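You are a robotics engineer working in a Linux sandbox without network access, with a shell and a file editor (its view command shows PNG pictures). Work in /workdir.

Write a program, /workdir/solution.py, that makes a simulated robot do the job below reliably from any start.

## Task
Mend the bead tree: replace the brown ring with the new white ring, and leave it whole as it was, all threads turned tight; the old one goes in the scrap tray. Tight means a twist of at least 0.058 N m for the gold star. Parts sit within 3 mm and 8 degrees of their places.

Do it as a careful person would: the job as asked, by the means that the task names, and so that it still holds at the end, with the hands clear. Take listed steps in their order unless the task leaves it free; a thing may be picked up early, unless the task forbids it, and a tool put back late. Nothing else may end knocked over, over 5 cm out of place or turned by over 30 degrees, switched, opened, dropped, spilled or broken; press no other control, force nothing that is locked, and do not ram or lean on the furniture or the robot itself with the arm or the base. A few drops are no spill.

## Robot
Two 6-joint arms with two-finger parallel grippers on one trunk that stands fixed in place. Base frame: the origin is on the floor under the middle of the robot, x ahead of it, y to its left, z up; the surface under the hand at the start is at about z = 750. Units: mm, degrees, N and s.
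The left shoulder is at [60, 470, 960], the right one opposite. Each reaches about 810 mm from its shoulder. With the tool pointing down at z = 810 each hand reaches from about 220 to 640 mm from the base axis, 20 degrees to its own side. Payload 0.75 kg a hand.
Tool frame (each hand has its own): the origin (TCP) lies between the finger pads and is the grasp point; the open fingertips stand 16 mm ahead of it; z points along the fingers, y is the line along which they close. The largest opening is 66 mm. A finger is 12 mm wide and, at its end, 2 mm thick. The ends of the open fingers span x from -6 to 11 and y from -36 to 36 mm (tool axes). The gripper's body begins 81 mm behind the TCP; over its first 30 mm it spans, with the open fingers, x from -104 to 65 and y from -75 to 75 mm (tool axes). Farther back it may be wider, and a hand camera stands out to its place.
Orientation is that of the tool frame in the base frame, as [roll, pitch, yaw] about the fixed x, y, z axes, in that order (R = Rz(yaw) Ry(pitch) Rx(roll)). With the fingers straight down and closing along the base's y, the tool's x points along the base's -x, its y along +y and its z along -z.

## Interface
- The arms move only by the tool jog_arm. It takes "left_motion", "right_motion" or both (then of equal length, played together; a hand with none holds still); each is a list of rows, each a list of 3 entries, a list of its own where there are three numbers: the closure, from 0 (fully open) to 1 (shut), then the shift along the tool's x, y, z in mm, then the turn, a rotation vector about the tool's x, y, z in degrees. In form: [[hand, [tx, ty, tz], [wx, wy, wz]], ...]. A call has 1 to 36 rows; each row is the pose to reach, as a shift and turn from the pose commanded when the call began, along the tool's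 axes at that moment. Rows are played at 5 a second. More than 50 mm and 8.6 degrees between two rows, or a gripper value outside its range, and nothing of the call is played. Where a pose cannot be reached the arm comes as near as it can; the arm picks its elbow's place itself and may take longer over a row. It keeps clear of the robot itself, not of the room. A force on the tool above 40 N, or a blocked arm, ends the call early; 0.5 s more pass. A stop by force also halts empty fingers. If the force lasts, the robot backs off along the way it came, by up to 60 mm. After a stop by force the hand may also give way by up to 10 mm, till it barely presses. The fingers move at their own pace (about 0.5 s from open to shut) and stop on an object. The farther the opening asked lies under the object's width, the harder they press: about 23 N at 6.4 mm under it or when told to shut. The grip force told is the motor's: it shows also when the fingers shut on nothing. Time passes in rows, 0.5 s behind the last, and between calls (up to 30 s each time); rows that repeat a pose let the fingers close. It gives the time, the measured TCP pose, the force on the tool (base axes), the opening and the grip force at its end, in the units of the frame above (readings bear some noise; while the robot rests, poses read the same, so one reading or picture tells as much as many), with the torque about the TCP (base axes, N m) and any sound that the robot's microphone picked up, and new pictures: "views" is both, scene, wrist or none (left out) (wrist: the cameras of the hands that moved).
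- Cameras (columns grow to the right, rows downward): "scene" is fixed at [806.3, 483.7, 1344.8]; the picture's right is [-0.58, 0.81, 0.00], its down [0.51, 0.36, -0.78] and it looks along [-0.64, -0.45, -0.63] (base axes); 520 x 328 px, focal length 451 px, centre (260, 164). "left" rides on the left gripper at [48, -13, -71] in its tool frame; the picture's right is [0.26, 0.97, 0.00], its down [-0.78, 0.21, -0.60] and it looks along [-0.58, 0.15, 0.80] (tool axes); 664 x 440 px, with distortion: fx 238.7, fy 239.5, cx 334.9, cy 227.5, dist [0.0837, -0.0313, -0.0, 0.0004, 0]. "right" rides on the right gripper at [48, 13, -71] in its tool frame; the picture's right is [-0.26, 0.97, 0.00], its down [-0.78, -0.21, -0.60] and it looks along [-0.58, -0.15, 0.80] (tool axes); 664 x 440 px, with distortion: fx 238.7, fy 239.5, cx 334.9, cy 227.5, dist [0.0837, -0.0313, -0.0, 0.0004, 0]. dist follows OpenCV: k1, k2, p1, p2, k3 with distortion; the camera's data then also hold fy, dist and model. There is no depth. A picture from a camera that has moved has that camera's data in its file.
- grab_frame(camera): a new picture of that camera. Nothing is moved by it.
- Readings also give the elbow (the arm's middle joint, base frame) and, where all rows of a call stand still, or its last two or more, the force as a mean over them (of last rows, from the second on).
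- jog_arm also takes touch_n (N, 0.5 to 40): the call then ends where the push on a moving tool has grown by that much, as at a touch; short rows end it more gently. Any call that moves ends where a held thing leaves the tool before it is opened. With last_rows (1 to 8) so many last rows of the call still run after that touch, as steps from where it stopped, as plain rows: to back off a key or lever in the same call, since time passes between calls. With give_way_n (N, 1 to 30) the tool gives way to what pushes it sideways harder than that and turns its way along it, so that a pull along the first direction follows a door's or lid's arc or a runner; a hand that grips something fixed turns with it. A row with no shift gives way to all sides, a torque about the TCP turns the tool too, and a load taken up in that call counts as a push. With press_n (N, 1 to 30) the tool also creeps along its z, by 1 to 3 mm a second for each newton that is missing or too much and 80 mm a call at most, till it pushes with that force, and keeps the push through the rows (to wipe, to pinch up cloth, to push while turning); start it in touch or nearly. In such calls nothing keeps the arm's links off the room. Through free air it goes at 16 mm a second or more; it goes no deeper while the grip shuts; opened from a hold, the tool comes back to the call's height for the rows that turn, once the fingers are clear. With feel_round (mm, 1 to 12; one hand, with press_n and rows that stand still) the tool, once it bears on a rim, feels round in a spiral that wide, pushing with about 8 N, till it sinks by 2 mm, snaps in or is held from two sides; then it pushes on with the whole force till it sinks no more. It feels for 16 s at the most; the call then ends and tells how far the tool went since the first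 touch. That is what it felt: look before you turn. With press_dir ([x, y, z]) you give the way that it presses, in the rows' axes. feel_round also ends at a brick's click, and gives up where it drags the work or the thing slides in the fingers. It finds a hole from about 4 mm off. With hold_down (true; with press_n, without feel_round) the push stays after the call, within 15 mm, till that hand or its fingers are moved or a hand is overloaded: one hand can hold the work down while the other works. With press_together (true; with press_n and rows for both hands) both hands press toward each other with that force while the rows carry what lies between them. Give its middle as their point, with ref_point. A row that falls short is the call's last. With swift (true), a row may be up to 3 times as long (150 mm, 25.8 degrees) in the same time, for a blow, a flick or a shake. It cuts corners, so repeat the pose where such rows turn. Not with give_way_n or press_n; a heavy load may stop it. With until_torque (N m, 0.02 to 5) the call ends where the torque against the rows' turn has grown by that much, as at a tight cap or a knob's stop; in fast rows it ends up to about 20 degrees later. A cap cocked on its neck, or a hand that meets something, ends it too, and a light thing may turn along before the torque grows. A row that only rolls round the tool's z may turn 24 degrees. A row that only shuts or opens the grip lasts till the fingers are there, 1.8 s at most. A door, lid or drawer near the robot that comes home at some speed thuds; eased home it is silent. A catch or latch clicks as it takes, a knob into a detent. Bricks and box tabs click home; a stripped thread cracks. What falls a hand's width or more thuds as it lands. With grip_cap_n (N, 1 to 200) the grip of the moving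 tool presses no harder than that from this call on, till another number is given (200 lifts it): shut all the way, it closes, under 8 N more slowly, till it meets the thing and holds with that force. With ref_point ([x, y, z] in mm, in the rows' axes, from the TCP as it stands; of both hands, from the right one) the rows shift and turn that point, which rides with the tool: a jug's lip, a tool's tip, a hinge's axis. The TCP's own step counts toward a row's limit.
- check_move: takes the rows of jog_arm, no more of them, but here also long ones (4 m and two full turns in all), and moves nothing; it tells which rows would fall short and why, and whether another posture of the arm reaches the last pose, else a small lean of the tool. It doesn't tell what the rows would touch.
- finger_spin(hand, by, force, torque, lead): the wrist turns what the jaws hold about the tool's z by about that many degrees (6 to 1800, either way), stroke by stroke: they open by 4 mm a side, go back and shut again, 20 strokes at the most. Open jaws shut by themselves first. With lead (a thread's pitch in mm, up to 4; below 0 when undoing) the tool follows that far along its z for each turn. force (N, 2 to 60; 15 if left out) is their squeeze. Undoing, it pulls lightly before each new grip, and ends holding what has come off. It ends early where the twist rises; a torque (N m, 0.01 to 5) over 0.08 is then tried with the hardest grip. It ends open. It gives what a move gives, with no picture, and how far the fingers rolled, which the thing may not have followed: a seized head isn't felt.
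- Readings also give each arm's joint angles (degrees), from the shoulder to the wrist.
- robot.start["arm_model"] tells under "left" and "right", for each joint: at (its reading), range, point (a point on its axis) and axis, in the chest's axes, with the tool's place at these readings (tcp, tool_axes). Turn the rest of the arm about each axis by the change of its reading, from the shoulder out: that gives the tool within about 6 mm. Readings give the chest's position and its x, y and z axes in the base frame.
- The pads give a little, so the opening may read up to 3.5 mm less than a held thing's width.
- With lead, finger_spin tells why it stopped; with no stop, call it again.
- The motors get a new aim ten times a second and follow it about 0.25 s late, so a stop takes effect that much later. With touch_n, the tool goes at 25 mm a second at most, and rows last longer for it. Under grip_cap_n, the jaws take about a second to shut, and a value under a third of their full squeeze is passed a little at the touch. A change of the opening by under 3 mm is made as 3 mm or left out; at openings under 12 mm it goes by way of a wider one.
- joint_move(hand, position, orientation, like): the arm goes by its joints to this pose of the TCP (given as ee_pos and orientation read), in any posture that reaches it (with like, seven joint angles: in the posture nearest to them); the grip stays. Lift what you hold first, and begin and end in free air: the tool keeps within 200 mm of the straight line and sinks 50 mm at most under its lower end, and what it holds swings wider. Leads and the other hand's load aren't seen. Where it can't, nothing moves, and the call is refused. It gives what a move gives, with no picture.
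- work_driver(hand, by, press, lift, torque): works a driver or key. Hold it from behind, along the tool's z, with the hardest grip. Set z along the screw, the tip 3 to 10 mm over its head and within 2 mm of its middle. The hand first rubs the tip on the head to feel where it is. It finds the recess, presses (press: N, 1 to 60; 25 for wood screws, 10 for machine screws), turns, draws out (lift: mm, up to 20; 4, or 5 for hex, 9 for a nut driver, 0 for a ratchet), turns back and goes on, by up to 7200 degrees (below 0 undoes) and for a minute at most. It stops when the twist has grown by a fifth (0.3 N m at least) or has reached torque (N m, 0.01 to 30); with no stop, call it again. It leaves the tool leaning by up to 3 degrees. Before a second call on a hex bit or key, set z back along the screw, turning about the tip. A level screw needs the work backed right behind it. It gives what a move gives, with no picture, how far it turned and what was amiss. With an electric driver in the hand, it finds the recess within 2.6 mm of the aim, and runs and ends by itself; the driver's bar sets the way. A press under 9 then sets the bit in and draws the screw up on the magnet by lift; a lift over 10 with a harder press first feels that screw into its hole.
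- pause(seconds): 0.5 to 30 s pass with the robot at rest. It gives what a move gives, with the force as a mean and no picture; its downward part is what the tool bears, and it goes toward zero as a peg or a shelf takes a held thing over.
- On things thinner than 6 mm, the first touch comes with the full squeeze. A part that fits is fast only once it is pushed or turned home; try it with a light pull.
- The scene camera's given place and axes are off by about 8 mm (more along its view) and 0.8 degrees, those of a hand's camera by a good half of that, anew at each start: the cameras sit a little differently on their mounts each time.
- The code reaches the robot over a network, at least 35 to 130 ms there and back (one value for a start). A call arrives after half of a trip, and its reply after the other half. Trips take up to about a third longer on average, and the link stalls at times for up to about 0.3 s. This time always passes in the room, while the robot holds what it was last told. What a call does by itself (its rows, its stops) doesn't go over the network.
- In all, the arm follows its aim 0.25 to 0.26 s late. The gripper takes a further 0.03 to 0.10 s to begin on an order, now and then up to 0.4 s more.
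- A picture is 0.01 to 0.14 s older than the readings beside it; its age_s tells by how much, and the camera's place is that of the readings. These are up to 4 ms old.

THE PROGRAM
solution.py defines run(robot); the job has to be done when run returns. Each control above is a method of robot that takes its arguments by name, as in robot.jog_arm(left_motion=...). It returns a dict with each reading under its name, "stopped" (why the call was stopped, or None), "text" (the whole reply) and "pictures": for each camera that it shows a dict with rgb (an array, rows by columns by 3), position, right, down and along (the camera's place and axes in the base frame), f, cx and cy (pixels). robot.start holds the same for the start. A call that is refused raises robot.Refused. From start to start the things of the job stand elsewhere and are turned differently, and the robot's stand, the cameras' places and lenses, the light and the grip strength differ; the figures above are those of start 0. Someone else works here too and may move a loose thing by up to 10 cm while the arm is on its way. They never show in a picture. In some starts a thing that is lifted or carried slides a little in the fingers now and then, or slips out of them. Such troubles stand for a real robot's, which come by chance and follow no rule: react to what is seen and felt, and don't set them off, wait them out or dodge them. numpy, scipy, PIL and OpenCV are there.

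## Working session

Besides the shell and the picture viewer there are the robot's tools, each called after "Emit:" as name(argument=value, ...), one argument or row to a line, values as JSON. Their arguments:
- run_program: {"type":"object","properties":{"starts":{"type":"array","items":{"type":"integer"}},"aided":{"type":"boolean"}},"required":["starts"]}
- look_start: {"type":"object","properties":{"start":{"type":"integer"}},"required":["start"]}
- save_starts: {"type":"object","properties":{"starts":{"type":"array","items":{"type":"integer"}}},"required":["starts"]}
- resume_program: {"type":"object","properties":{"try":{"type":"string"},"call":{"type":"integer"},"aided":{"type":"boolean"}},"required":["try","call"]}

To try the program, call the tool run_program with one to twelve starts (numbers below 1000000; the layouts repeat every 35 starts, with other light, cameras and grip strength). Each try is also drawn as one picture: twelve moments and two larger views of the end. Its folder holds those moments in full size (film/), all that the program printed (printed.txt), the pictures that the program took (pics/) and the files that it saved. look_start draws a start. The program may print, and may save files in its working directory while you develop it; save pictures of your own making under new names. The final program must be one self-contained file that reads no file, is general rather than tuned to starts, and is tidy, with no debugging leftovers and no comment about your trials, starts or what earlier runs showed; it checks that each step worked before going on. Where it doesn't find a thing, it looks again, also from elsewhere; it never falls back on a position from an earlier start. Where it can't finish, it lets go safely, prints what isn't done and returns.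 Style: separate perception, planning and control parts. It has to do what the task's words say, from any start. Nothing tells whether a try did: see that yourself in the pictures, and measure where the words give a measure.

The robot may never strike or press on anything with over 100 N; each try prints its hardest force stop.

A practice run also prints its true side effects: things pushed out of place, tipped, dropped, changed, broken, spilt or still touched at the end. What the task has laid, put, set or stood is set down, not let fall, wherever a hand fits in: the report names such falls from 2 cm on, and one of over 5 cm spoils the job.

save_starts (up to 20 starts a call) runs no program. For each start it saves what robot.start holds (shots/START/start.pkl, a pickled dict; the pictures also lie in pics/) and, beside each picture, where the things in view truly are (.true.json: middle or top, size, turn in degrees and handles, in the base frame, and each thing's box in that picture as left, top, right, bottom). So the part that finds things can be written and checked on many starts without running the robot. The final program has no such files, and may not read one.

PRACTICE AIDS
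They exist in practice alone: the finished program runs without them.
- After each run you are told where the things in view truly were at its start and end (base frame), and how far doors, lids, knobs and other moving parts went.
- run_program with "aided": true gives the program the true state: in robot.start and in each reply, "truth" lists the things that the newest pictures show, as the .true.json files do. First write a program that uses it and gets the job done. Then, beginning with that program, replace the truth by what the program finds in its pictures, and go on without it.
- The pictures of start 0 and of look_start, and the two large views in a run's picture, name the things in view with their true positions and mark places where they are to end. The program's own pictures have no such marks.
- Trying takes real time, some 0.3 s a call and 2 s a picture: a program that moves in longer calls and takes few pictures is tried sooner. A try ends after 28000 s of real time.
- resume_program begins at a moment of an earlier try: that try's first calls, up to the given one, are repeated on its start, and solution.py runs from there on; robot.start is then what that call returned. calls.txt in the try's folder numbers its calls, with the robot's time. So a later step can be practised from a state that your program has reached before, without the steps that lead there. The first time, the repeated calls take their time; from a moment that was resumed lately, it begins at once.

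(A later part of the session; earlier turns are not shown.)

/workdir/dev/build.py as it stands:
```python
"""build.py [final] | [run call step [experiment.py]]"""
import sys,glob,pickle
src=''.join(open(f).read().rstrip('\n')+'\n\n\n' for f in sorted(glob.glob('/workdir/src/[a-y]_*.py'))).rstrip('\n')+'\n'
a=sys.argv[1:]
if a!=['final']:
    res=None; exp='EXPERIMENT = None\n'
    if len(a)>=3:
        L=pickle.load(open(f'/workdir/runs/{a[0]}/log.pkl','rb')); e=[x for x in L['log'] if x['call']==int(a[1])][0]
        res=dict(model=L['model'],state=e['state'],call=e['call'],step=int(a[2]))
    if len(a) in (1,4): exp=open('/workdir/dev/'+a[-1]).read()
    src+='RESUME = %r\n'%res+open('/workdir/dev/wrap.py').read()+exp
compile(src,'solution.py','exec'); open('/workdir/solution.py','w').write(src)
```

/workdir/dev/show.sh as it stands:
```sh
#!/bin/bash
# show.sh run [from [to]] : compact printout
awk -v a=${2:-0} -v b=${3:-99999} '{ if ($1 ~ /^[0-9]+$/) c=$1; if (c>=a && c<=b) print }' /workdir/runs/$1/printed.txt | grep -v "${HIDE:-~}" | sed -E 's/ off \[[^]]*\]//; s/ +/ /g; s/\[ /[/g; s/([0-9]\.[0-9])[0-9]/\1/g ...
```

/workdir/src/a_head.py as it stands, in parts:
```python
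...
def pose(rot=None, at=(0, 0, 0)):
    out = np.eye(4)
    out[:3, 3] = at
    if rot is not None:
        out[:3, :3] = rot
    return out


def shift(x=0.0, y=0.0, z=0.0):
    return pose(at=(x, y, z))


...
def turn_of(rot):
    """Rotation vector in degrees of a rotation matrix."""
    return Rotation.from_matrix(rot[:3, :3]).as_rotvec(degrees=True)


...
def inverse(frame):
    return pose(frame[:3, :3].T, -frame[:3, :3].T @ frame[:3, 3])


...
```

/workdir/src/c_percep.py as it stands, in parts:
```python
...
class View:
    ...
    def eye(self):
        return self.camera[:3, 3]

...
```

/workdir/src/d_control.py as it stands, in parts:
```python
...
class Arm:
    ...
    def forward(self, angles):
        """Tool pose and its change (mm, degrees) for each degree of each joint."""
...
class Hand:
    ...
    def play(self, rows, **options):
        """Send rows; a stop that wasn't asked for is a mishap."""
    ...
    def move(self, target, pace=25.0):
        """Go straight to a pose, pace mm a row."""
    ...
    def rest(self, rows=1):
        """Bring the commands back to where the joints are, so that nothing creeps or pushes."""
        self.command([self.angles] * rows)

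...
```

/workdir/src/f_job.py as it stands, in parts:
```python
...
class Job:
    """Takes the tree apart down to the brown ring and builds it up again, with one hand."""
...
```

```bash
cd /workdir; cat > dev/mv.py <<'EOF'
import pickle,sys,numpy as np
np.set_printoptions(precision=2, suppress=True, linewidth=200)
L=pickle.load(open(f'/workdir/runs/{sys.argv[1]}/log.pkl','rb'))
a,b=int(sys.argv[2]),int(sys.argv[3])
for m in L['moves']:
    if a<=m['call']<=b: print(m['call'],'%.0f'%m['t'],m['tag'].split('/')[-1][:12],'pos',m['pos'],'q6 %.0f'%m['q'][6],'w',m['w'],'f',m['f'],'tq',m['tq'],m['stopped'] or '')
EOF
python3 dev/mv.py 020_start15 118 135; python3 dev/mv.py 020_start15 182 191;  python3 dev/mv.py 020_start15 235 244; python3 dev/mv.py 020_start15 325 378
```

```text
118 126 unscrew pos [439.3, 13.1, 864.2] q6 -9 w 5.5 f [4.6, -4.9, 0.7] tq [0.16, 0.13, -0.16] 
119 128 turn_star pos [439.9, 12.7, 863.4] q6 -9 w 5.5 f [9.2, -10.9, 14.3] tq [0.42, 0.13, -0.05] 
120 130 turn_star pos [440.0, 12.6, 863.7] q6 169 w 5.5 f [2.4, -2.2, 12.7] tq [0.37, -0.08, -0.12] 
121 131 turn_star pos [439.6, 13.5, 864.3] q6 169 w 5.5 f [-9.6, 9.1, -0.1] tq [-0.13, -0.17, 0.14] 
122 132 unscrew pos [439.5, 13.4, 863.5] q6 169 w 39.5 f [12.5, -14.5, 1.5] tq [0.07, 0.09, 0.01] 
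123 134 unscrew pos [438.2, 15.5, 861.3] q6 47 w 39.5 f [-7.9, 7.7, -2.2] tq [-0.08, 0.02, 0.14] 
125 135 unscrew pos [439.9, 13.8, 869.6] q6 47 w 39.5 f [-6.2, 5.1, -0.2] tq [0.03, 0.06, -0.09] 
126 136 unscrew pos [438.9, 13.0, 866.3] q6 47 w 39.5 f [9.6, -10.6, 2.0] tq [0.14, -0.01, -0.13] 
127 136 unscrew pos [439.2, 15.0, 866.0] q6 48 w 39.5 f [-2.5, 4.0, -2.3] tq [0.02, 0.14, -0.12] 
128 137 unscrew pos [440.4, 12.2, 869.3] q6 48 w 39.5 f [2.3, -3.1, -0.2] tq [0.12, 0.04, -0.14] 
129 138 unscrew pos [439.0, 13.7, 865.2] q6 48 w 39.5 f [9.1, -10.2, 1.6] tq [0.06, 0.08, -0.14] 
130 139 unscrew pos [440.1, 14.7, 869.7] q6 48 w 39.5 f [-12.1, 13.7, -1.6] tq [-0.1, -0.03, -0.01] 
131 140 unscrew pos [439.5, 13.9, 866.1] q6 48 w 39.5 f [10.1, -10.0, 1.5] tq [0.09, -0.02, -0.11] 
132 141 unscrew pos [437.1, 16.2, 859.6] q6 -10 w 39.5 f [-2.0, 2.5, -2.4] tq [-0.07, -0.05, 0.16] 
133 142 unscrew pos [437.5, 16.0, 861.0] q6 -10 w 12.0 f [12.7, -14.1, 4.1] tq [0.27, 0.07, -0.18] 
134 143 recover pos [437.4, 16.0, 861.1] q6 -10 w 12.0 f [12.3, -13.5, 4.5] tq [0.22, 0.09, -0.16] 
135 144 recover pos [436.6, 17.1, 858.2] q6 -10 w 25.9 f [-8.9, 10.3, -2.7] tq [-0.07, -0.07, 0.07] 
182 195 unscrew pos [442.5, 11.2, 875.0] q6 170 w 40.4 f [-0.4, 0.6, 0.4] tq [0.06, 0.12, -0.05] 
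183 197 unscrew pos [443.8, 10.5, 878.8] q6 48 w 40.4 f [-6.3, 7.0, 0.1] tq [0.07, 0.0, 0.11] 
185 198 unscrew pos [442.8, 9.6, 866.7] q6 48 w 40.4 f [7.6, -5.9, 2.5] tq [0.11, -0.03, -0.1] 
186 199 unscrew pos [442.4, 7.9, 871.6] q6 48 w 40.4 f [9.7, -7.6, 1.1] tq [0.04, 0.08, -0.16] 
187 200 unscrew pos [441.1, 11.5, 867.8] q6 48 w 40.4 f [-14.8, 16.4, -1.3] tq [-0.16, 0.01, 0.13] 
188 201 unscrew pos [441.2, 9.5, 868.5] q6 48 w 40.4 f [-14.4, 16.2, -1.2] tq [0.02, -0.11, 0.13] 
189 202 unscrew pos [440.6, 10.0, 862.2] q6 -9 w 40.4 f [3.1, -2.6, -0.3] tq [0.14, 0.03, 0.12] 
190 203 unscrew pos [440.8, 10.0, 862.0] q6 -9 w 12.3 f [-5.7, 7.0, 0.5] tq [-0.01, -0.12, -0.1] 
191 204 recover pos [441.2, 9.7, 862.1] q6 -9 w 12.3 f [11.2, -11.7, 6.4] tq [0.23, 0.2, -0.02] 
235 251 unscrew pos [444.1, 11.0, 877.9] q6 48 w 39.5 f [-14.9, 15.6, -1.6] tq [0.02, -0.13, -0.11] 
236 252 unscrew pos [442.8, 10.5, 871.4] q6 48 w 39.5 f [-15.4, 16.2, -1.3] tq [0.03, -0.03, 0.14] 
237 253 unscrew pos [443.3, 9.9, 867.9] q6 48 w 39.5 f [8.8, -9.5, 1.4] tq [0.14, 0.05, 0.05] 
238 254 unscrew pos [443.7, 10.4, 872.9] q6 48 w 39.5 f [-16.0, 17.8, -0.7] tq [-0.11, -0.02, 0.15] 
239 255 unscrew pos [441.6, 12.2, 864.0] q6 48 w 39.5 f [-11.5, 12.8, -1.3] tq [-0.05, 0.0, 0.12] 
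240 255 unscrew pos [443.4, 10.2, 866.8] q6 48 w 39.5 f [1.9, -3.2, 0.7] tq [0.08, 0.03, 0.04] 
241 256 unscrew pos [442.4, 10.7, 868.8] q6 48 w 39.5 f [-15.3, 16.9, -0.9] tq [-0.07, -0.06, 0.04] 
242 257 unscrew pos [443.2, 11.4, 863.3] q6 -10 w 39.5 f [12.7, -12.5, 0.5] tq [0.06, 0.05, 0.09] 
243 258 unscrew pos [441.9, 10.8, 862.5] q6 -10 w 12.5 f [13.4, -15.9, 4.7] tq [0.21, 0.05, -0.16] 
244 259 recover pos [441.8, 10.8, 862.4] q6 -10 w 12.5 f [13.5, -14.6, 5.6] tq [0.29, 0.06, 0.02] 
325 359 thread_on pos [444.5, 9.1, 903.6] q6 48 w 5.5 f [-14.5, 17.1, -3.5] tq [-0.05, -0.02, -0.1] 
326 360 thread_on pos [443.2, 10.2, 884.1] q6 48 w 5.5 f [9.1, -9.6, 1.9] tq [0.06, 0.09, 0.11] 
328 361 thread_on pos [445.0, 9.8, 874.7] q6 48 w 5.5 f [18.2, -20.4, -0.5] tq [0.05, 0.15, 0.13] 
330 362 thread_on pos [444.7, 10.1, 874.7] q6 48 w 5.5 f [1.5, -1.5, -3.7] tq [-0.13, 0.0, 0.15] 
331 363 thread_on pos [446.0, 9.9, 873.2] q6 48 w 5.5 f [17.4, -19.0, -0.9] tq [0.01, 0.12, 0.07] 
333 364 thread_on pos [445.8, 10.0, 872.8] q6 48 w 5.5 f [17.8, -19.3, 0.6] tq [0.1, 0.11, 0.09] 
334 365 thread_on pos [445.0, 9.5, 872.7] q6 48 w 5.5 f [3.4, -3.2, -1.7] tq [0.04, -0.02, 0.07] 
335 366 thread_on pos [445.8, 8.5, 872.6] q6 48 w 5.5 f [10.3, -11.5, 1.2] tq [0.07, 0.07, 0.05] 
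336 366 thread_on pos [444.8, 9.7, 877.7] q6 48 w 5.5 f [-15.4, 18.2, -0.7] tq [-0.06, -0.08, 0.08] 
338 368 thread_on pos [443.9, 10.4, 882.2] q6 48 w 5.5 f [-7.1, 6.4, -4.6] tq [-0.09, -0.07, -0.08] 
339 369 thread_on pos [444.8, 10.1, 878.5] q6 48 w 5.5 f [18.0, -20.3, -1.1] tq [0.01, 0.1, -0.08] 
341 370 thread_on pos [444.0, 10.7, 877.7] q6 48 w 5.5 f [13.2, -14.3, -1.2] tq [-0.07, -0.04, -0.11] 
342 371 thread_on pos [443.0, 10.5, 877.7] q6 48 w 5.5 f [0.0, 0.6, -3.0] tq [-0.13, -0.06, -0.11] 
343 371 thread_on pos [442.9, 10.5, 877.8] q6 48 w 5.5 f [-1.9, 3.4, -2.8] tq [0.02, 0.1, -0.07] 
344 372 thread_on pos [443.6, 9.6, 878.0] q6 48 w 5.5 f [3.4, -3.4, -0.5] tq [0.03, 0.1, -0.07] 
345 373 thread_on pos [444.3, 8.9, 878.2] q6 48 w 5.5 f [8.9, -8.4, 0.7] tq [0.08, 0.09, -0.08] 
346 374 thread_on pos [442.0, 11.5, 873.3] q6 48 w 5.5 f [-8.7, 9.8, -4.0] tq [-0.11, -0.05, -0.06] 
348 375 thread_on pos [445.2, 9.6, 876.1] q6 48 w 5.5 f [11.7, -13.7, 1.3] tq [0.06, 0.1, -0.04] 
349 376 thread_on pos [444.6, 12.5, 875.2] q6 48 w 5.5 f [-10.5, 12.5, -3.0] tq [-0.14, -0.02, -0.07] 
350 376 thread_on pos [447.1, 11.8, 871.8] q6 48 w 5.5 f [12.0, -14.3, 1.1] tq [0.04, 0.12, -0.07] 
351 377 thread_on pos [447.1, 11.9, 871.8] q6 48 w 5.5 f [14.3, -16.9, 3.9] tq [0.12, 0.23, -0.04] 
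352 378 thread_on pos [447.0, 11.9, 871.8] q6 48 w 5.5 f [15.8, -17.6, 3.0] tq [0.11, 0.08, -0.08] 
353 379 thread_on pos [446.9, 12.0, 871.7] q6 48 w 5.5 f [14.5, -16.1, 4.2] tq [0.17, 0.11, -0.07] 
355 380 thread_on pos [446.8, 12.1, 886.0] q6 48 w 5.5 f [-4.9, 6.2, -5.2] tq [-0.12, -0.02, -0.11] 
356 382 thread_on pos [446.6, 11.2, 879.9] q6 49 w 5.5 f [-14.7, 16.8, -2.9] tq [-0.09, 0.01, -0.1] 
358 383 thread_on pos [446.2, 9.9, 878.6] q6 49 w 5.5 f [-11.1, 12.5, -0.9] tq [0.0, -0.01, -0.02] 
359 383 thread_on pos [444.7, 11.3, 875.7] q6 49 w 5.5 f [-14.5, 17.9, -1.5] tq [-0.07, -0.02, 0.09] 
360 384 thread_on pos [443.7, 10.3, 875.7] q6 49 w 5.5 f [-1.1, 2.7, 2.0] tq [0.14, -0.02, -0.15] 
361 385 thread_on pos [444.0, 10.1, 871.4] q6 49 w 5.5 f [8.3, -8.2, 3.2] tq [0.1, 0.02, -0.11] 
363 386 thread_on pos [442.2, 10.8, 871.3] q6 49 w 5.5 f [-10.4, 12.5, -2.5] tq [0.03, -0.12, 0.08] 
364 387 thread_on pos [442.2, 9.8, 868.9] q6 49 w 5.6 f [3.9, -5.2, 2.2] tq [0.05, -0.08, 0.0] 
365 388 thread_on pos [442.0, 10.0, 868.8] q6 49 w 5.5 f [-14.2, 16.1, -1.4] tq [-0.12, -0.07, 0.03] 
366 388 thread_on pos [442.4, 9.5, 868.7] q6 49 w 5.6 f [12.2, -13.6, 7.0] tq [0.17, 0.34, -0.07] 
367 389 thread_on pos [442.9, 9.6, 868.8] q6 49 w 5.6 f [4.5, -5.4, 5.5] tq [0.15, 0.34, -0.02] 
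368 390 thread_on pos [443.1, 9.5, 868.7] q6 49 w 5.5 f [5.3, -5.7, 6.5] tq [0.09, 0.35, -0.04] 
370 392 start_thread pos [445.1, 9.2, 867.9] q6 169 w 5.9 f [-4.1, 4.4, -0.1] tq [-0.14, -0.01, -0.27] 
371 393 turn_star pos [444.9, 8.9, 867.5] q6 169 w 5.9 f [7.8, -7.9, 15.2] tq [0.18, 0.25, -0.13] 
372 397 turn_star pos [445.1, 8.5, 865.3] q6 -170 w 5.6 f [7.9, -9.3, 14.5] tq [0.23, 0.05, 0.1] 
373 398 turn_star pos [444.9, 8.7, 865.8] q6 -171 w 5.6 f [-1.9, 2.1, 0.7] tq [-0.07, 0.02, -0.09] 
374 399 star_lifts pos [443.3, 9.7, 868.8] q6 -171 w 5.6 f [-6.8, 7.3, -6.3] tq [-0.2, -0.02, -0.04] 
376 401 recover pos [446.4, 10.9, 866.2] q6 -171 w 5.6 f [17.3, -17.3, 0.5] tq [-0.05, 0.23, -0.02] 
377 402 recover pos [445.3, 11.6, 894.0] q6 -171 w 5.6 f [-17.2, 19.7, -7.6] tq [-0.19, -0.05, -0.09] 
378 403 crown pos [445.3, 11.7, 895.5] q6 -171 w 5.6 f [-17.6, 20.3, -7.4] tq [-0.21, -0.03, -0.12] 
```

```bash
cd /workdir; grep -l finger_spin dev/*.py runs/*/solution.py | head; cat > dev/mq.py <<'EOF'
import pickle,sys,numpy as np
np.set_printoptions(precision=1, suppress=True, linewidth=200)
L=pickle.load(open(f'/workdir/runs/{sys.argv[1]}/log.pkl','rb'))
a,b=int(sys.argv[2]),int(sys.argv[3])
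for m in L['moves']:
    if a<=m['call']<=b: print(m['call'],m['tag'].split('/')[-1][:9],m['pos'],np.array(m['q'])[[0,1,3,4,5,6]],'w',m['w'],'f',np.round(m['f']).astype(int))
EOF
python3 dev/mq.py 020_start15 108 135; python3 dev/mq.py 020_start15 174 184; sed -n '120,135p' runs/020_start15/calls.txt | cut -c1-220
```

```text
108 unscrew [438.7, 14.2, 870.6] [47.8 55.1 37.7  7.3 83.7 47.9] w 40.3 f [-9  9 -3]
110 unscrew [438.6, 14.4, 861.5] [47.8 55.4 38.9  7.3 82.3 47.4] w 40.3 f [ 4 -6 -2]
111 unscrew [439.2, 13.8, 863.7] [47.8 55.1 39.   7.3 82.2 47.6] w 40.3 f [ 0  1 -4]
112 unscrew [439.1, 13.8, 864.6] [47.8 55.  39.   7.3 82.2 47.8] w 40.3 f [-6  7 -4]
113 unscrew [441.6, 11.0, 872.1] [47.8 55.  37.6  7.3 82.6 47.8] w 40.3 f [ 6 -7  0]
114 unscrew [438.0, 13.9, 862.5] [47.8 54.9 39.7  7.7 81.7 47.7] w 40.3 f [ 17 -18  -2]
115 unscrew [440.4, 13.4, 873.3] [47.8 54.4 38.5  7.3 82.7 47.7] w 40.3 f [-14  14  -1]
116 unscrew [439.9, 12.7, 865.3] [47.8 54.8 39.3  7.3 81.6 47.7] w 40.3 f [ 6 -6  2]
117 unscrew [439.0, 12.5, 864.0] [47.9 54.8 39.6  7.5 81.4 -8.9] w 40.3 f [-1  2  0]
118 unscrew [439.3, 13.1, 864.2] [47.8 54.8 39.6  7.4 81.5 -9.2] w 5.5 f [ 5 -5  1]
119 turn_star [439.9, 12.7, 863.4] [47.8 54.6 40.1  7.3 80.8 -9.2] w 5.5 f [  9 -11  14]
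120 turn_star [440.0, 12.6, 863.7] [ 47.8  54.5  40.1   7.4  80.8 169.1] w 5.5 f [ 2 -2 13]
121 turn_star [439.6, 13.5, 864.3] [ 47.8  54.2  40.7   7.4  80.5 169.2] w 5.5 f [-10   9   0]
122 unscrew [439.5, 13.4, 863.5] [ 47.8  54.3  40.6   7.4  80.5 169.2] w 39.5 f [ 12 -14   2]
123 unscrew [438.2, 15.5, 861.3] [47.8 54.  41.5  7.4 80.4 47.4] w 39.5 f [-8  8 -2]
125 unscrew [439.9, 13.8, 869.6] [47.8 53.9 40.2  7.4 81.2 47.4] w 39.5 f [-6  5  0]
126 unscrew [438.9, 13.0, 866.3] [47.8 54.1 40.5  7.7 80.8 47.4] w 39.5 f [ 10 -11   2]
127 unscrew [439.2, 15.0, 866.0] [47.8 54.  40.7  7.3 81.  47.5] w 39.5 f [-2  4 -2]
128 unscrew [440.4, 12.2, 869.3] [47.8 54.  40.2  7.6 80.8 47.7] w 39.5 f [ 2 -3  0]
129 unscrew [439.0, 13.7, 865.2] [47.8 54.1 40.7  7.5 80.8 47.8] w 39.5 f [  9 -10   2]
130 unscrew [440.1, 14.7, 869.7] [47.8 53.8 40.3  7.1 81.3 47.8] w 39.5 f [-12  14  -2]
131 unscrew [439.5, 13.9, 866.1] [47.8 54.1 40.6  7.5 80.8 47.7] w 39.5 f [ 10 -10   2]
132 unscrew [437.1, 16.2, 859.6] [47.8 54.1 41.8  7.5 80.4 -9.7] w 39.5 f [-2  2 -2]
133 unscrew [437.5, 16.0, 861.0] [ 47.8  54.   41.6   7.5  80.5 -10. ] w 12.0 f [ 13 -14   4]
134 recover [437.4, 16.0, 861.1] [ 47.8  54.   41.6   7.5  80.5 -10. ] w 12.0 f [ 12 -14   4]
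135 recover [436.6, 17.1, 858.2] [ 47.8  53.9  42.3   7.5  80.1 -10. ] w 25.9 f [-9 10 -3]
174 unscrew [441.7, 9.2, 870.7] [47.9 55.4 37.1  7.5 82.5 47.5] w 39.6 f [-14  16  -2]
175 unscrew [440.8, 12.1, 864.4] [47.9 55.5 38.1  7.2 82.3 47.8] w 39.6 f [-7  9 -1]
176 unscrew [441.7, 10.4, 869.4] [47.9 55.4 37.3  7.4 82.6 48.1] w 39.6 f [-11  12  -1]
177 unscrew [442.6, 9.2, 874.6] [47.9 55.4 36.4  7.4 83.1 -9.3] w 39.6 f [-14  16  -1]
178 unscrew [442.6, 8.3, 875.2] [47.9 55.7 35.8  7.4 83.5 -9.4] w 5.3 f [-3  5  0]
179 turn_star [442.5, 8.0, 874.2] [47.9 56.1 35.   7.4 84.  -9.5] w 5.3 f [-12  12   9]
180 turn_star [442.4, 11.4, 874.5] [ 47.8  55.9  35.5   7.3  84.4 169.4] w 5.5 f [ 5 -4 15]
181 turn_star [442.2, 11.9, 875.1] [ 47.7  55.6  35.8   7.3  84.3 169.7] w 5.5 f [-9 11  0]
182 unscrew [442.5, 11.2, 875.0] [ 47.7  55.7  35.7   7.3  84.2 169.7] w 40.4 f [0 1 0]
183 unscrew [443.8, 10.5, 878.8] [47.7 55.6 35.2  7.2 84.4 48.1] w 40.4 f [-6  7  0]
120 130.1 s jog_arm
121 131.0 s jog_arm
122 132.2 s jog_arm
123 133.9 s jog_arm
124 134.0 s grab_frame
125 134.9 s jog_arm
126 135.7 s jog_arm
127 136.4 s jog_arm
128 137.4 s jog_arm
129 138.2 s jog_arm
130 138.9 s jog_arm
131 139.7 s jog_arm
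132 140.9 s jog_arm
133 142.1 s jog_arm
134 143.0 s jog_arm
135 144.4 s jog_arm
```

```bash
cd /workdir; dev/show.sh 020_start11 | head -70
```

```text
 0 0 prepare
 11 13 mount left [44.3 -10.7 -67.3]
 11 13 find_tree
 15 17 survey True [543.5 122.3 784.7] lean [-2.7 -0.4 0. ] plinth [540, 120, 793] y-90 t0
 19 21 survey True [543.8 122.9 785.6] lean [-2.6 -0.6 -0.0] plinth [540, 120, 793] y-90 t0
 19 21 set_aside:starar
 21 24 spot [460. 220. 747.1]
 21 24 unscrew
 24 28 survey True [544.2 122.5 785.1] lean [-2.6 -0.5 -0. ] plinth [540, 120, 793] y-90 t0
 24 28 draw_tree_near
 28 31 survey True [544.0 122.2 785.3] lean [-2.8 -0.6 -0.0] plinth [540, 120, 793] y-90 t0
 31 34 track [543.8 122.2 785.2] 
 33 36 track [543.3 122.4 785.4] 
 42 52 survey True [522. 138.2 785.0] lean [-2.6 -0.2 0. ] plinth [519, 134, 793] y-89 t0
 45 55 track [521.8 137.5 785.8] 
 47 57 track [521.5 137.7 785.7] 
 53 66 turned -223 False z 41.1 hd -0 q6 169 star [517, 135, 846] y134 t0 | plinth [517, 135, 793] y-89 t0
 56 70 track [520.2 137.6 785.6] 
 65 80 turned -180 False z 41.4 hd 0 q6 169 star [517, 134, 846] y-46 t0 | plinth [517, 134, 793] y-89 t0
 68 84 track [520.0 137.3 785.4] 
 76 94 turned -180 False z 41.8 hd 0 q6 169 star [516, 135, 847] y134 t0 | plinth [516, 136, 793] y-89 t0
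 79 97 track [519.4 138.8 785.2] 
 84 104 turned -180 False z 42.2 hd 0 q6 169 star [515, 138, 847] y-47 t0 | plinth [515, 138, 793] y-89 t0
 87 108 track [518.4 140.8 785.3] 
 93 116 turned -179 False z 42.5 hd 0 q6 169 star [515, 138, 847] y133 t0 | plinth [515, 138, 793] y-89 t0
 96 120 track [516.8 142.0 785.3] 
 103 129 turned -180 False z 42.9 hd 1 q6 169 star [514, 138, 848] y-47 t0 | plinth [514, 139, 793] y-89 t0
 106 134 track [517.2 141.5 785.5] 
 113 142 turned -180 False z 43.3 hd 1 q6 169 star [514, 138, 848] y134 t0 | plinth [514, 138, 793] y-89 t0
 116 146 track [517.3 141.1 785.3] 
 121 154 turned -181 False z 43.6 hd 1 q6 169 star [515, 138, 848] y-46 t0 | plinth [515, 138, 793] y-89 t0
 124 158 track [517.4 141.1 785.3] 
 134 170 turned -181 False z 44.0 hd 0 q6 170 star [514, 138, 849] y134 t0 | plinth [514, 138, 793] y-89 t0
 137 174 track [517.1 141.3 785.4 ] 
 144 182 turned -179 False z 44.4 hd 1 q6 170 star [515, 138, 849] y-46 t0 | plinth [515, 138, 793] y-88 t0
 147 186 track [517.3 141.0 785.0] 
 159 199 turned -179 False z 44.7 hd 1 q6 169 star [515, 138, 849] y134 t0 | plinth [515, 138, 793] y-89 t0
 162 202 track [517.0 141.1 785.3] 
 171 213 turned -180 False z 45.1 hd 1 q6 169 star [516, 137, 850] y-46 t1 | plinth [515, 138, 793] y-89 t0
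 174 216 track [518.3 139.8 784.3] 
 183 227 turned -181 False z 45.3 hd 1 q6 170 star [516, 137, 850] y134 t0 | plinth [516, 137, 793] y-88 t0
 185 229 track [518.4 139.5 785.7 ] rel [-0.3 1.2 0.0] held [0.3 -0.0 31.7] [0.6 0.3]
 186 230 lifts False
 187 230 NOTE [('heard', 'thud')]
 189 234 track [518.8 140.1 784.6] 
Trying again: the fingers missed the starar
 194 239 recover
 197 242 set_aside:starar
 199 245 spot [436. 240. 746.5]
 199 245 unscrew
 202 248 survey True [516.9 138.8 784.7] lean [-3.3 0.7 0.0] plinth [516, 137, 793] y-89 t0
 202 248 draw_tree_near
 206 251 survey True [518.5 139.0 785.0] lean [-3.3 0.2 0.0] plinth [516, 137, 793] y-89 t0
 209 254 track [518.1 139.3 785.6 ] 
 211 256 track [517.9 139.3 785.8] 
Trying again: the fingers missed the starar
 215 260 recover
 218 264 set_aside:starar
 221 268 spot [436. 240. 746.5]
 221 268 unscrew
 224 271 survey True [517.8 139.5 784.6] lean [-3.2 0.4 0.0] plinth [516, 137, 793] y-89 t0
 224 271 draw_tree_near
 228 274 survey True [516.9 139.7 784.9] lean [-3.4 0.2 0.0] plinth [516, 137, 793] y-89 t0
 231 278 track [518.0 139.1 785.7] 
 233 280 track [518.1 139.2 785.7] 
Trying again: the fingers missed the starar
 238 285 recover
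 241 289 set_aside:starar
 244 293 spot [436. 240. 746.4]
 244 293 unscrew
```

```bash
cd /workdir; cat > dev/exp.py <<'EOF'
def EXPERIMENT(robot):
    j = Job(robot); h = j.hand
    h.move(shift(z=25) @ h.pose, 5.0); h.rest(2)
    base = h.aim.copy(); q0 = h.angles.copy()
    def go(d, rows=1, tag=''):
        start = h.aim.copy(); goal = base + d
        aims = [start + (goal - start) * (k + 1) / rows for k in range(rows)]
        origin = inverse(h.arm.forward(start)[0]); steps = [origin @ h.arm.forward(a)[0] for a in aims]
        h.play([[h.closure, s[:3, 3].tolist(), turn_of(s).tolist()] for s in steps]); h.aim = goal
        print(tag, 'cmd', np.array(d)[1:3], 'got', (h.angles - q0)[:5], 'z %.1f' % h.pose[2, 3])
    e = np.eye(6)
    for k in range(8): go(0 * e[2], tag='still')
    for v in (.25, .5, .75, 1, 1.25, 1, .75, .5, .25, 0, -.25, -.5, -.75, -1, 0, 1, 0, -1, 0, 1, -1, 1, -1): go(v * e[2], tag='elbow')
    for v in (0, .3, .6, .9, 1.2, .9, .6, .3, 0, -.3, -.6, -.9, -1.2, 0, 1.2, -1.2): go(v * e[1], tag='shoul')
    for k in range(6): go(-1.2 * e[1] + (60 if k % 2 == 0 else 0) * e[5], rows=8, tag='roll')
EOF
python3 dev/build.py 020_start15 124 1 exp.py
```

```text
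(no output)
```

Emit:
resume_program(
  try="020_start15",
  call=124,
  aided=true,
)

```text
start 15: the program ran to its end; ended at 187 s after 55 calls; force stops 0; side effects: none; picture: runs/021_start15/film.png
truly, at the start (base frame, mm): large green bead ring middle [440.0, 20.0, 788.0], turned -90.0 degrees; white ring middle [371.0, 129.0, 754.0], turned 152.0 degrees; red bead ring middle [440.0, 20.0, 806.0], turned -90.0 degrees; blue bead ring middle [440.0, 20.0, 815.0], turned -90.0 degrees; small green bead ring middle [440.0, 20.0, 824.0], turned -90.0 degrees; gold star middle [440.0, 20.0, 845.0], turned -90.0 degrees; brown ring middle [440.0, 20.0, 797.0], turned -90.0 degrees; scrap tray top [360.0, -130.0, 754.0], turned -90.0 degrees; scrap tray middle [360.0, -130.0, 760.0], turned -90.0 degrees; black marble plinth middle [440.0, 20.0, 793.0], turned -90.0 degrees; bead spoon middle [535.0, -70.0, 757.0], turned -85.0 degrees; tare key middle [544.0, 259.0, 768.0], slid to -0.0 (shut 0.0, open 2.0); big-eye needle middle [684.0, -117.0, 860.0], turned -120.0 degrees; bead sorting dish middle [570.0, 70.0, 763.0], turned -90.0 degrees; zip bag with fine gold chain middle [589.0, -308.0, 751.0], turned -90.0 degrees; steel weighing cup middle [610.0, 175.0, 770.0], turned -90.0 degrees
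truly, at the end (base frame, mm): large green bead ring middle [444.0, 21.0, 788.0], turned -90.0 degrees; white ring middle [371.0, 129.0, 754.0], turned 152.0 degrees; red bead ring middle [444.0, 21.0, 806.0], turned -90.0 degrees; blue bead ring middle [444.0, 21.0, 815.0], turned -90.0 degrees; small green bead ring middle [443.0, 21.0, 824.0], turned -90.0 degrees; gold star middle [444.0, 21.0, 848.0], turned 125.0 degrees; brown ring middle [444.0, 21.0, 797.0], turned -90.0 degrees; scrap tray top [360.0, -130.0, 754.0], turned -90.0 degrees; black marble plinth middle [444.0, 21.0, 793.0], turned -90.0 degrees; bead sorting dish middle [570.0, 70.0, 763.0], turned -90.0 degrees; bead spoon middle [535.0, -70.0, 757.0], turned -85.0 degrees; scrap tray middle [360.0, -130.0, 760.0], turned -90.0 degrees; steel weighing cup middle [610.0, 175.0, 770.0], turned -90.0 degrees; big-eye needle middle [684.0, -117.0, 860.0], turned -120.0 degrees; pearl stringing needle middle [692.0, -111.0, 831.0], turned -120.0 degrees; clear needle box middle [712.0, -83.0, 779.0], turned -120.0 degrees
truly, parts that move: tare key slides from 0 (shut) to 2 (open) mm: -0 at the start, -0 to -0 on the way, -0 at the end; zip bag with fine gold chain mouth turns from -60 (shut) to 60 (open) degrees: -0 at the start, -0 to -0 on the way, -0 at the end
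 1.54  0.   -0.26] z 881.8
shoul cmd [0.3 0. ] got [-0.06 -0.27  1.04 -0.01 -0.28] z 884.6
shoul cmd [0. 0.] got [-0.07 -0.16  1.62 -0.01 -0.88] z 880.5
shoul cmd [-0.3 -0. ] got [-0.09 -0.43  1.32 -0.01 -0.19] z 884.7
shoul cmd [-0.6 -0. ] got [-0.08 -0.47  1.11  0.   -0.51] z 886.4
shoul cmd [-0.9 -0. ] got [-0.06 -0.73  1.22 -0.04 -0.6 ] z 888.4
shoul cmd [-1.2 -0. ] got [-0.07 -1.04  1.64 -0.02 -0.39] z 889.2
shoul cmd [0. 0.] got [-0.08 -1.03  1.23 -0.   -0.62] z 891.4
shoul cmd [1.2 0. ] got [-0.07 -0.64  1.75  0.01 -1.05] z 884.7
shoul cmd [-1.2 -0. ] got [-0.08 -0.77  0.79 -0.03 -0.12] z 891.1
roll cmd [-1.2  0. ] got [-0.08 -1.16  1.23  0.08 -0.8 ] z 892.9
roll cmd [-1.2  0. ] got [-0.09 -1.27  1.42  0.08 -0.69] z 892.9
roll cmd [-1.2  0. ] got [-0.1  -1.33  0.95  0.21 -0.56] z 896.2
roll cmd [-1.2  0. ] got [-0.09 -1.35  0.94  0.08 -0.45] z 896.4
roll cmd [-1.2  0. ] got [-0.1  -1.34  0.64  0.09 -0.28] z 897.9
roll cmd [-1.2  0. ] got [-0.1  -1.34  1.01  0.07 -0.62] z 895.9
```

```bash
cd /workdir; head -40 runs/021_start15/printed.txt | sed -E 's/ +/ /g'
```

```text
still cmd [0. 0.] got [-0.01 -0. 0.01 -0. 0.01] z 887.5
still cmd [0. 0.] got [-0.01 -0. 0.01 -0. 0.01] z 887.5
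still cmd [0. 0.] got [-0.01 -0.01 0.01 0. 0.01] z 887.6
still cmd [0. 0.] got [-0.01 -0.04 0.05 0. 0.01] z 887.6
still cmd [0. 0.] got [-0. -0.04 0.05 -0.03 0.03] z 887.6
still cmd [0. 0.] got [-0.01 -0.04 0.05 -0.03 0.03] z 887.6
still cmd [0. 0.] got [-0.01 -0.05 0.05 -0.03 0.04] z 887.7
still cmd [0. 0.] got [ 0. -0.05 0.05 -0.04 0.04] z 887.7
elbow cmd [0. 0.25] got [-0.01 0.07 0.43 -0.04 -0.3 ] z 884.4
elbow cmd [0. 0.5] got [-0.02 0.13 1.5 -0.01 -0.49] z 878.1
elbow cmd [0. 0.75] got [-0.02 0.24 1.64 -0.01 -0.67] z 876.2
elbow cmd [0. 1.] got [-0.03 -0.08 1.54 -0. 0.15] z 879.9
elbow cmd [0. 1.25] got [-0.02 0.12 1.51 -0.01 -0.3 ] z 878.0
elbow cmd [0. 1.] got [-0.04 0.06 1.64 0.01 -0.09] z 877.9
elbow cmd [0. 0.75] got [-0.03 0.06 1.24 -0. -0.39] z 880.2
elbow cmd [0. 0.5] got [-0.03 0.05 1.35 -0. -0.48] z 879.7
elbow cmd [0. 0.25] got [-0.04 -0.03 1.37 -0. -0.27] z 880.3
elbow cmd [0. 0.] got [-0.06 -0.06 0.92 0.01 -0.48] z 883.2
elbow cmd [-0. -0.25] got [-0.05 -0.23 0.81 -0.01 -0.11] z 885.4
elbow cmd [-0. -0.5] got [-0.06 -0.12 0.44 -0.01 -0.6 ] z 886.4
elbow cmd [-0. -0.75] got [-0.07 -0.23 0.63 0.01 -0.52] z 886.5
elbow cmd [-0. -1.] got [-0.05 -0.12 0.43 -0.01 -0.91] z 886.6
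elbow cmd [0. 0.] got [-0.06 -0.07 0.9 -0.03 -0.62] z 883.4
elbow cmd [0. 1.] got [-0.04 -0.03 1.71 -0. -0.63] z 878.5
elbow cmd [0. 0.] got [-0.07 -0.25 1.21 -0.01 -0.09] z 883.5
elbow cmd [-0. -1.] got [-0.07 -0.36 0.04 -0.01 -0.27] z 891.0
elbow cmd [0. 0.] got [-0.06 -0.17 0.74 -0. -0.58] z 885.3
elbow cmd [0. 1.] got [-0.06 -0.12 1.05 0.02 -0.09] z 883.0
elbow cmd [-0. -1.] got [-0.06 -0.26 0.43 0. -0.37] z 887.9
elbow cmd [0. 1.] got [-0.06 -0.05 2.19 0.01 -0.72] z 876.2
elbow cmd [-0. -1.] got [-0.07 -0.6 0.53 -0.01 -0.36] z 890.9
shoul cmd [0. 0.] got [-0.08 -0.34 0.73 0.01 -0.48] z 887.1
shoul cmd [0.3 0. ] got [-0.08 -0.24 1.52 0.01 -0.91] z 881.8
shoul cmd [0.6 0. ] got [-0.05 -0.27 2.24 -0.01 -1.18] z 878.2
shoul cmd [0.9 0. ] got [-0.06 -0.45 1.52 -0.01 -0.42] z 883.9
shoul cmd [1.2 0. ] got [-0.08 -0.32 1.74 0.02 -1.01] z 881.4
shoul cmd [0.9 0. ] got [-0.07 -0.14 1.32 -0.01 -0.71] z 881.8
shoul cmd [0.6 0. ] got [-0.07 -0.26 1.54 0. -0.26] z 881.8
shoul cmd [0.3 0. ] got [-0.06 -0.27 1.04 -0.01 -0.28] z 884.6
shoul cmd [0. 0.] got [-0.07 -0.16 1.62 -0.01 -0.88] z 880.5
```

```bash
cd /workdir; cat > dev/exp.py <<'EOF'
def EXPERIMENT(robot):
    j = Job(robot); h = j.hand
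    h.move(shift(z=35) @ h.pose, 5.0); h.rest(2)
    for rows in (1, 6):
      for size in (0.02, 0.1, 0.3, 0.6, 1.2, 2.5):
        q5, z = [], []
        for k in range(10):
            s = size * (1 if k % 2 else -1)
            h.play([[h.closure, [0, 0, s * (r + 1) / rows], [0, 0, 0]] for r in range(rows)]); q5.append(h.angles[4]); z.append(h.pose[2, 3])
        print('rows', rows, 'size', size, 'sd q5 %.2f z %.2f' % (np.std(q5), np.std(z)))
    for size in (0.2, 1, 5, 20):
        q5, z = [], []
        for k in range(10):
            s = size * (1 if k % 2 else -1)
            h.play([[h.closure, [0, 0, 0], [0, 0, s]]]); q5.append(h.angles[4]); z.append(h.pose[2, 3])
        print('roll', size, 'sd q5 %.2f z %.2f' % (np.std(q5), np.std(z)))
EOF
python3 dev/build.py 020_start15 124 1 exp.py
```

```text
(no output)
```

Emit:
resume_program(
  try="020_start15",
  call=124,
  aided=true,
)

```text
start 15: the program ran to its end; ended at 322 s after 162 calls; force stops 0; side effects: none; picture: runs/022_start15/film.png
truly, at the start (base frame, mm): large green bead ring middle [440.0, 20.0, 788.0], turned -90.0 degrees; white ring middle [371.0, 129.0, 754.0], turned 152.0 degrees; red bead ring middle [440.0, 20.0, 806.0], turned -90.0 degrees; blue bead ring middle [440.0, 20.0, 815.0], turned -90.0 degrees; small green bead ring middle [440.0, 20.0, 824.0], turned -90.0 degrees; gold star middle [440.0, 20.0, 845.0], turned -90.0 degrees; brown ring middle [440.0, 20.0, 797.0], turned -90.0 degrees; scrap tray top [360.0, -130.0, 754.0], turned -90.0 degrees; scrap tray middle [360.0, -130.0, 760.0], turned -90.0 degrees; black marble plinth middle [440.0, 20.0, 793.0], turned -90.0 degrees; bead spoon middle [535.0, -70.0, 757.0], turned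 -85.0 degrees; tare key middle [544.0, 259.0, 768.0], slid to -0.0 (shut 0.0, open 2.0); big-eye needle middle [684.0, -117.0, 860.0], turned -120.0 degrees; bead sorting dish middle [570.0, 70.0, 763.0], turned -90.0 degrees; zip bag with fine gold chain middle [589.0, -308.0, 751.0], turned -90.0 degrees; steel weighing cup middle [610.0, 175.0, 770.0], turned -90.0 degrees
truly, at the end (base frame, mm): large green bead ring middle [444.0, 21.0, 788.0], turned -90.0 degrees; white ring middle [371.0, 129.0, 754.0], turned 152.0 degrees; red bead ring middle [444.0, 21.0, 806.0], turned -90.0 degrees; blue bead ring middle [444.0, 21.0, 815.0], turned -90.0 degrees; small green bead ring middle [443.0, 21.0, 824.0], turned -90.0 degrees; gold star middle [444.0, 21.0, 848.0], turned 125.0 degrees; brown ring middle [444.0, 21.0, 797.0], turned -90.0 degrees; scrap tray top [360.0, -130.0, 754.0], turned -90.0 degrees; black marble plinth middle [444.0, 21.0, 793.0], turned -90.0 degrees; bead sorting dish middle [570.0, 70.0, 763.0], turned -90.0 degrees; bead spoon middle [535.0, -70.0, 757.0], turned -85.0 degrees; scrap tray middle [360.0, -130.0, 760.0], turned -90.0 degrees; steel weighing cup middle [610.0, 175.0, 770.0], turned -90.0 degrees; big-eye needle middle [684.0, -117.0, 860.0], turned -120.0 degrees; pearl stringing needle middle [692.0, -111.0, 831.0], turned -120.0 degrees; clear needle box middle [712.0, -83.0, 779.0], turned -120.0 degrees
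truly, parts that move: tare key slides from 0 (shut) to 2 (open) mm: -0 at the start, -0 to -0 on the way, -0 at the end
rows 1 size 0.02 sd q5 0.01 z 0.18
rows 1 size 0.1 sd q5 0.06 z 0.17
rows 1 size 0.3 sd q5 0.12 z 0.67
rows 1 size 0.6 sd q5 0.14 z 1.06
rows 1 size 1.2 sd q5 0.10 z 0.79
rows 1 size 2.5 sd q5 0.11 z 0.36
rows 6 size 0.02 sd q5 0.01 z 0.12
rows 6 size 0.1 sd q5 0.02 z 0.22
rows 6 size 0.3 sd q5 0.11 z 0.91
rows 6 size 0.6 sd q5 0.09 z 0.27
rows 6 size 1.2 sd q5 0.10 z 1.06
rows 6 size 2.5 sd q5 0.20 z 1.45
roll 0.2 sd q5 0.01 z 0.07
roll 1 sd q5 0.14 z 0.73
roll 5 sd q5 0.22 z 1.55
roll 20 sd q5 0.21 z 1.80
```

```bash
cd /workdir; head -18 runs/022_start15/printed.txt | sed -E 's/ +/ /g'
```

```text
rows 1 size 0.02 sd q5 0.01 z 0.18
rows 1 size 0.1 sd q5 0.06 z 0.17
rows 1 size 0.3 sd q5 0.12 z 0.67
rows 1 size 0.6 sd q5 0.14 z 1.06
rows 1 size 1.2 sd q5 0.10 z 0.79
rows 1 size 2.5 sd q5 0.11 z 0.36
rows 6 size 0.02 sd q5 0.01 z 0.12
rows 6 size 0.1 sd q5 0.02 z 0.22
rows 6 size 0.3 sd q5 0.11 z 0.91
rows 6 size 0.6 sd q5 0.09 z 0.27
rows 6 size 1.2 sd q5 0.10 z 1.06
rows 6 size 2.5 sd q5 0.20 z 1.45
roll 0.2 sd q5 0.01 z 0.07
roll 1 sd q5 0.14 z 0.73
roll 5 sd q5 0.22 z 1.55
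roll 20 sd q5 0.21 z 1.80
 
```

```bash
cd /workdir; grep -n "feel_round\|press_n\|give_way\|grip_cap\|touch_n" dev/*.py | cut -c1-230; for f in runs/0{02,04,05,06,07,08,09,10,11,12,13}_start1/printed.txt; do echo $f $(wc -l < $f); done; cat dev/e10.py | head -40
```

```text
dev/e6.py:12:    h.take_in(robot.jog_arm(left_motion=[[1., [0, 0, 0], [0, 0, 0]]] * 10, press_n=10, hold_down=True)); st('press')
dev/e6.py:13:    h.roll(-25, 3, press_n=10, hold_down=True); st('undo')
dev/e6.py:15:        h.roll(100, 3, press_n=10, hold_down=True, until_torque=tq); st('tq %.2f' % tq)
dev/e6.py:16:        h.roll(-30, 3, press_n=10, hold_down=True); st('   back')
runs/002_start1/printed.txt
runs/004_start1/printed.txt 83
runs/005_start1/printed.txt 0
runs/006_start1/printed.txt 56
runs/007_start1/printed.txt 33
runs/008_start1/printed.txt 59
runs/009_start1/printed.txt 42
runs/010_start1/printed.txt 59
runs/011_start1/printed.txt 67
runs/012_start1/printed.txt 67
runs/013_start1/printed.txt 5
def run(robot):
    h = Hand(robot, 'left'); rng = np.random.default_rng(0)
    T = np.array(truth(robot.start, 'large green bead ring')['centre']); P = T + [-20, 60, 90.]
    h.move(down(P + [0, 0, 20])); point = np.array([0, 0, TIP_Z])
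    rad = unit((P - [60, 470, 0]) * [1, 1, 0]); B = np.array([rad, np.cross(UP, rad)])
    def send(aim):
        start = h.angles + h.lead
        step = inverse(h.arm.forward(start)[0]) @ h.arm.forward(aim)[0]
        h.take_in(robot.jog_arm(left_motion=[[0., step[:3, 3].tolist(), turn_of(step).tolist()]]))
        h.lead = aim - h.angles
    def steer(err, dz, v):
        J = h.arm.forward(h.angles)[1]; J[:3] += np.radians(np.cross(J[3:].T, h.reading[:3, :3] @ point)).T
        step = np.linalg.solve(J, [0, 0, dz, 0, 0, 0]); g = .7
        if v in (0, 2): step += np.linalg.solve(J, [*(g * err), 0, 0, 0, 0])
        elif v in (1, 3): step[3:5] += np.linalg.solve(J[:2, 3:5], g * err)
        else: step[[0, 4]] += np.linalg.solve(J[:2][:, [0, 4]], g * err)
        lead = h.lead.copy()
        if v >= 2:
            want = np.sign(step) * .6 * h.DEAD_BAND
            lead = np.where((abs(step) > .03) & ((lead - want) * np.sign(step) < 0), want, lead)
        send(h.angles + lead + step)
    res = {}
    for rep in range(7):
        for v in range(5):
            Q = P + [*rng.normal(0, 3, 2), 0]
            h.move(down(Q + [0, 0, 20])); h.move(down(Q), 5)
            goal = apply(down(Q), point)[:2] + rng.normal(0, .7, 2); E = []
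            for k in range(9):
                steer(goal - apply(h.pose, point)[:2], -1., v); p = apply(h.pose, point); E.append([*(B[:, :2] @ (p[:2] - goal)), p[2]])
            res.setdefault(v, []).append(E)
    for v, E in res.items():
        E = np.array(E); print(v, 'rad', np.sqrt((E[..., 0] ** 2).mean(0)), 'tan', np.sqrt((E[..., 1] ** 2).mean(0)), 'dz %.2f %.2f' % (np.diff(E[..., 2]).mean(), np.diff(E[..., 2]).std()))bash: runs/002_start1/printed.txt: No such file or directory
```

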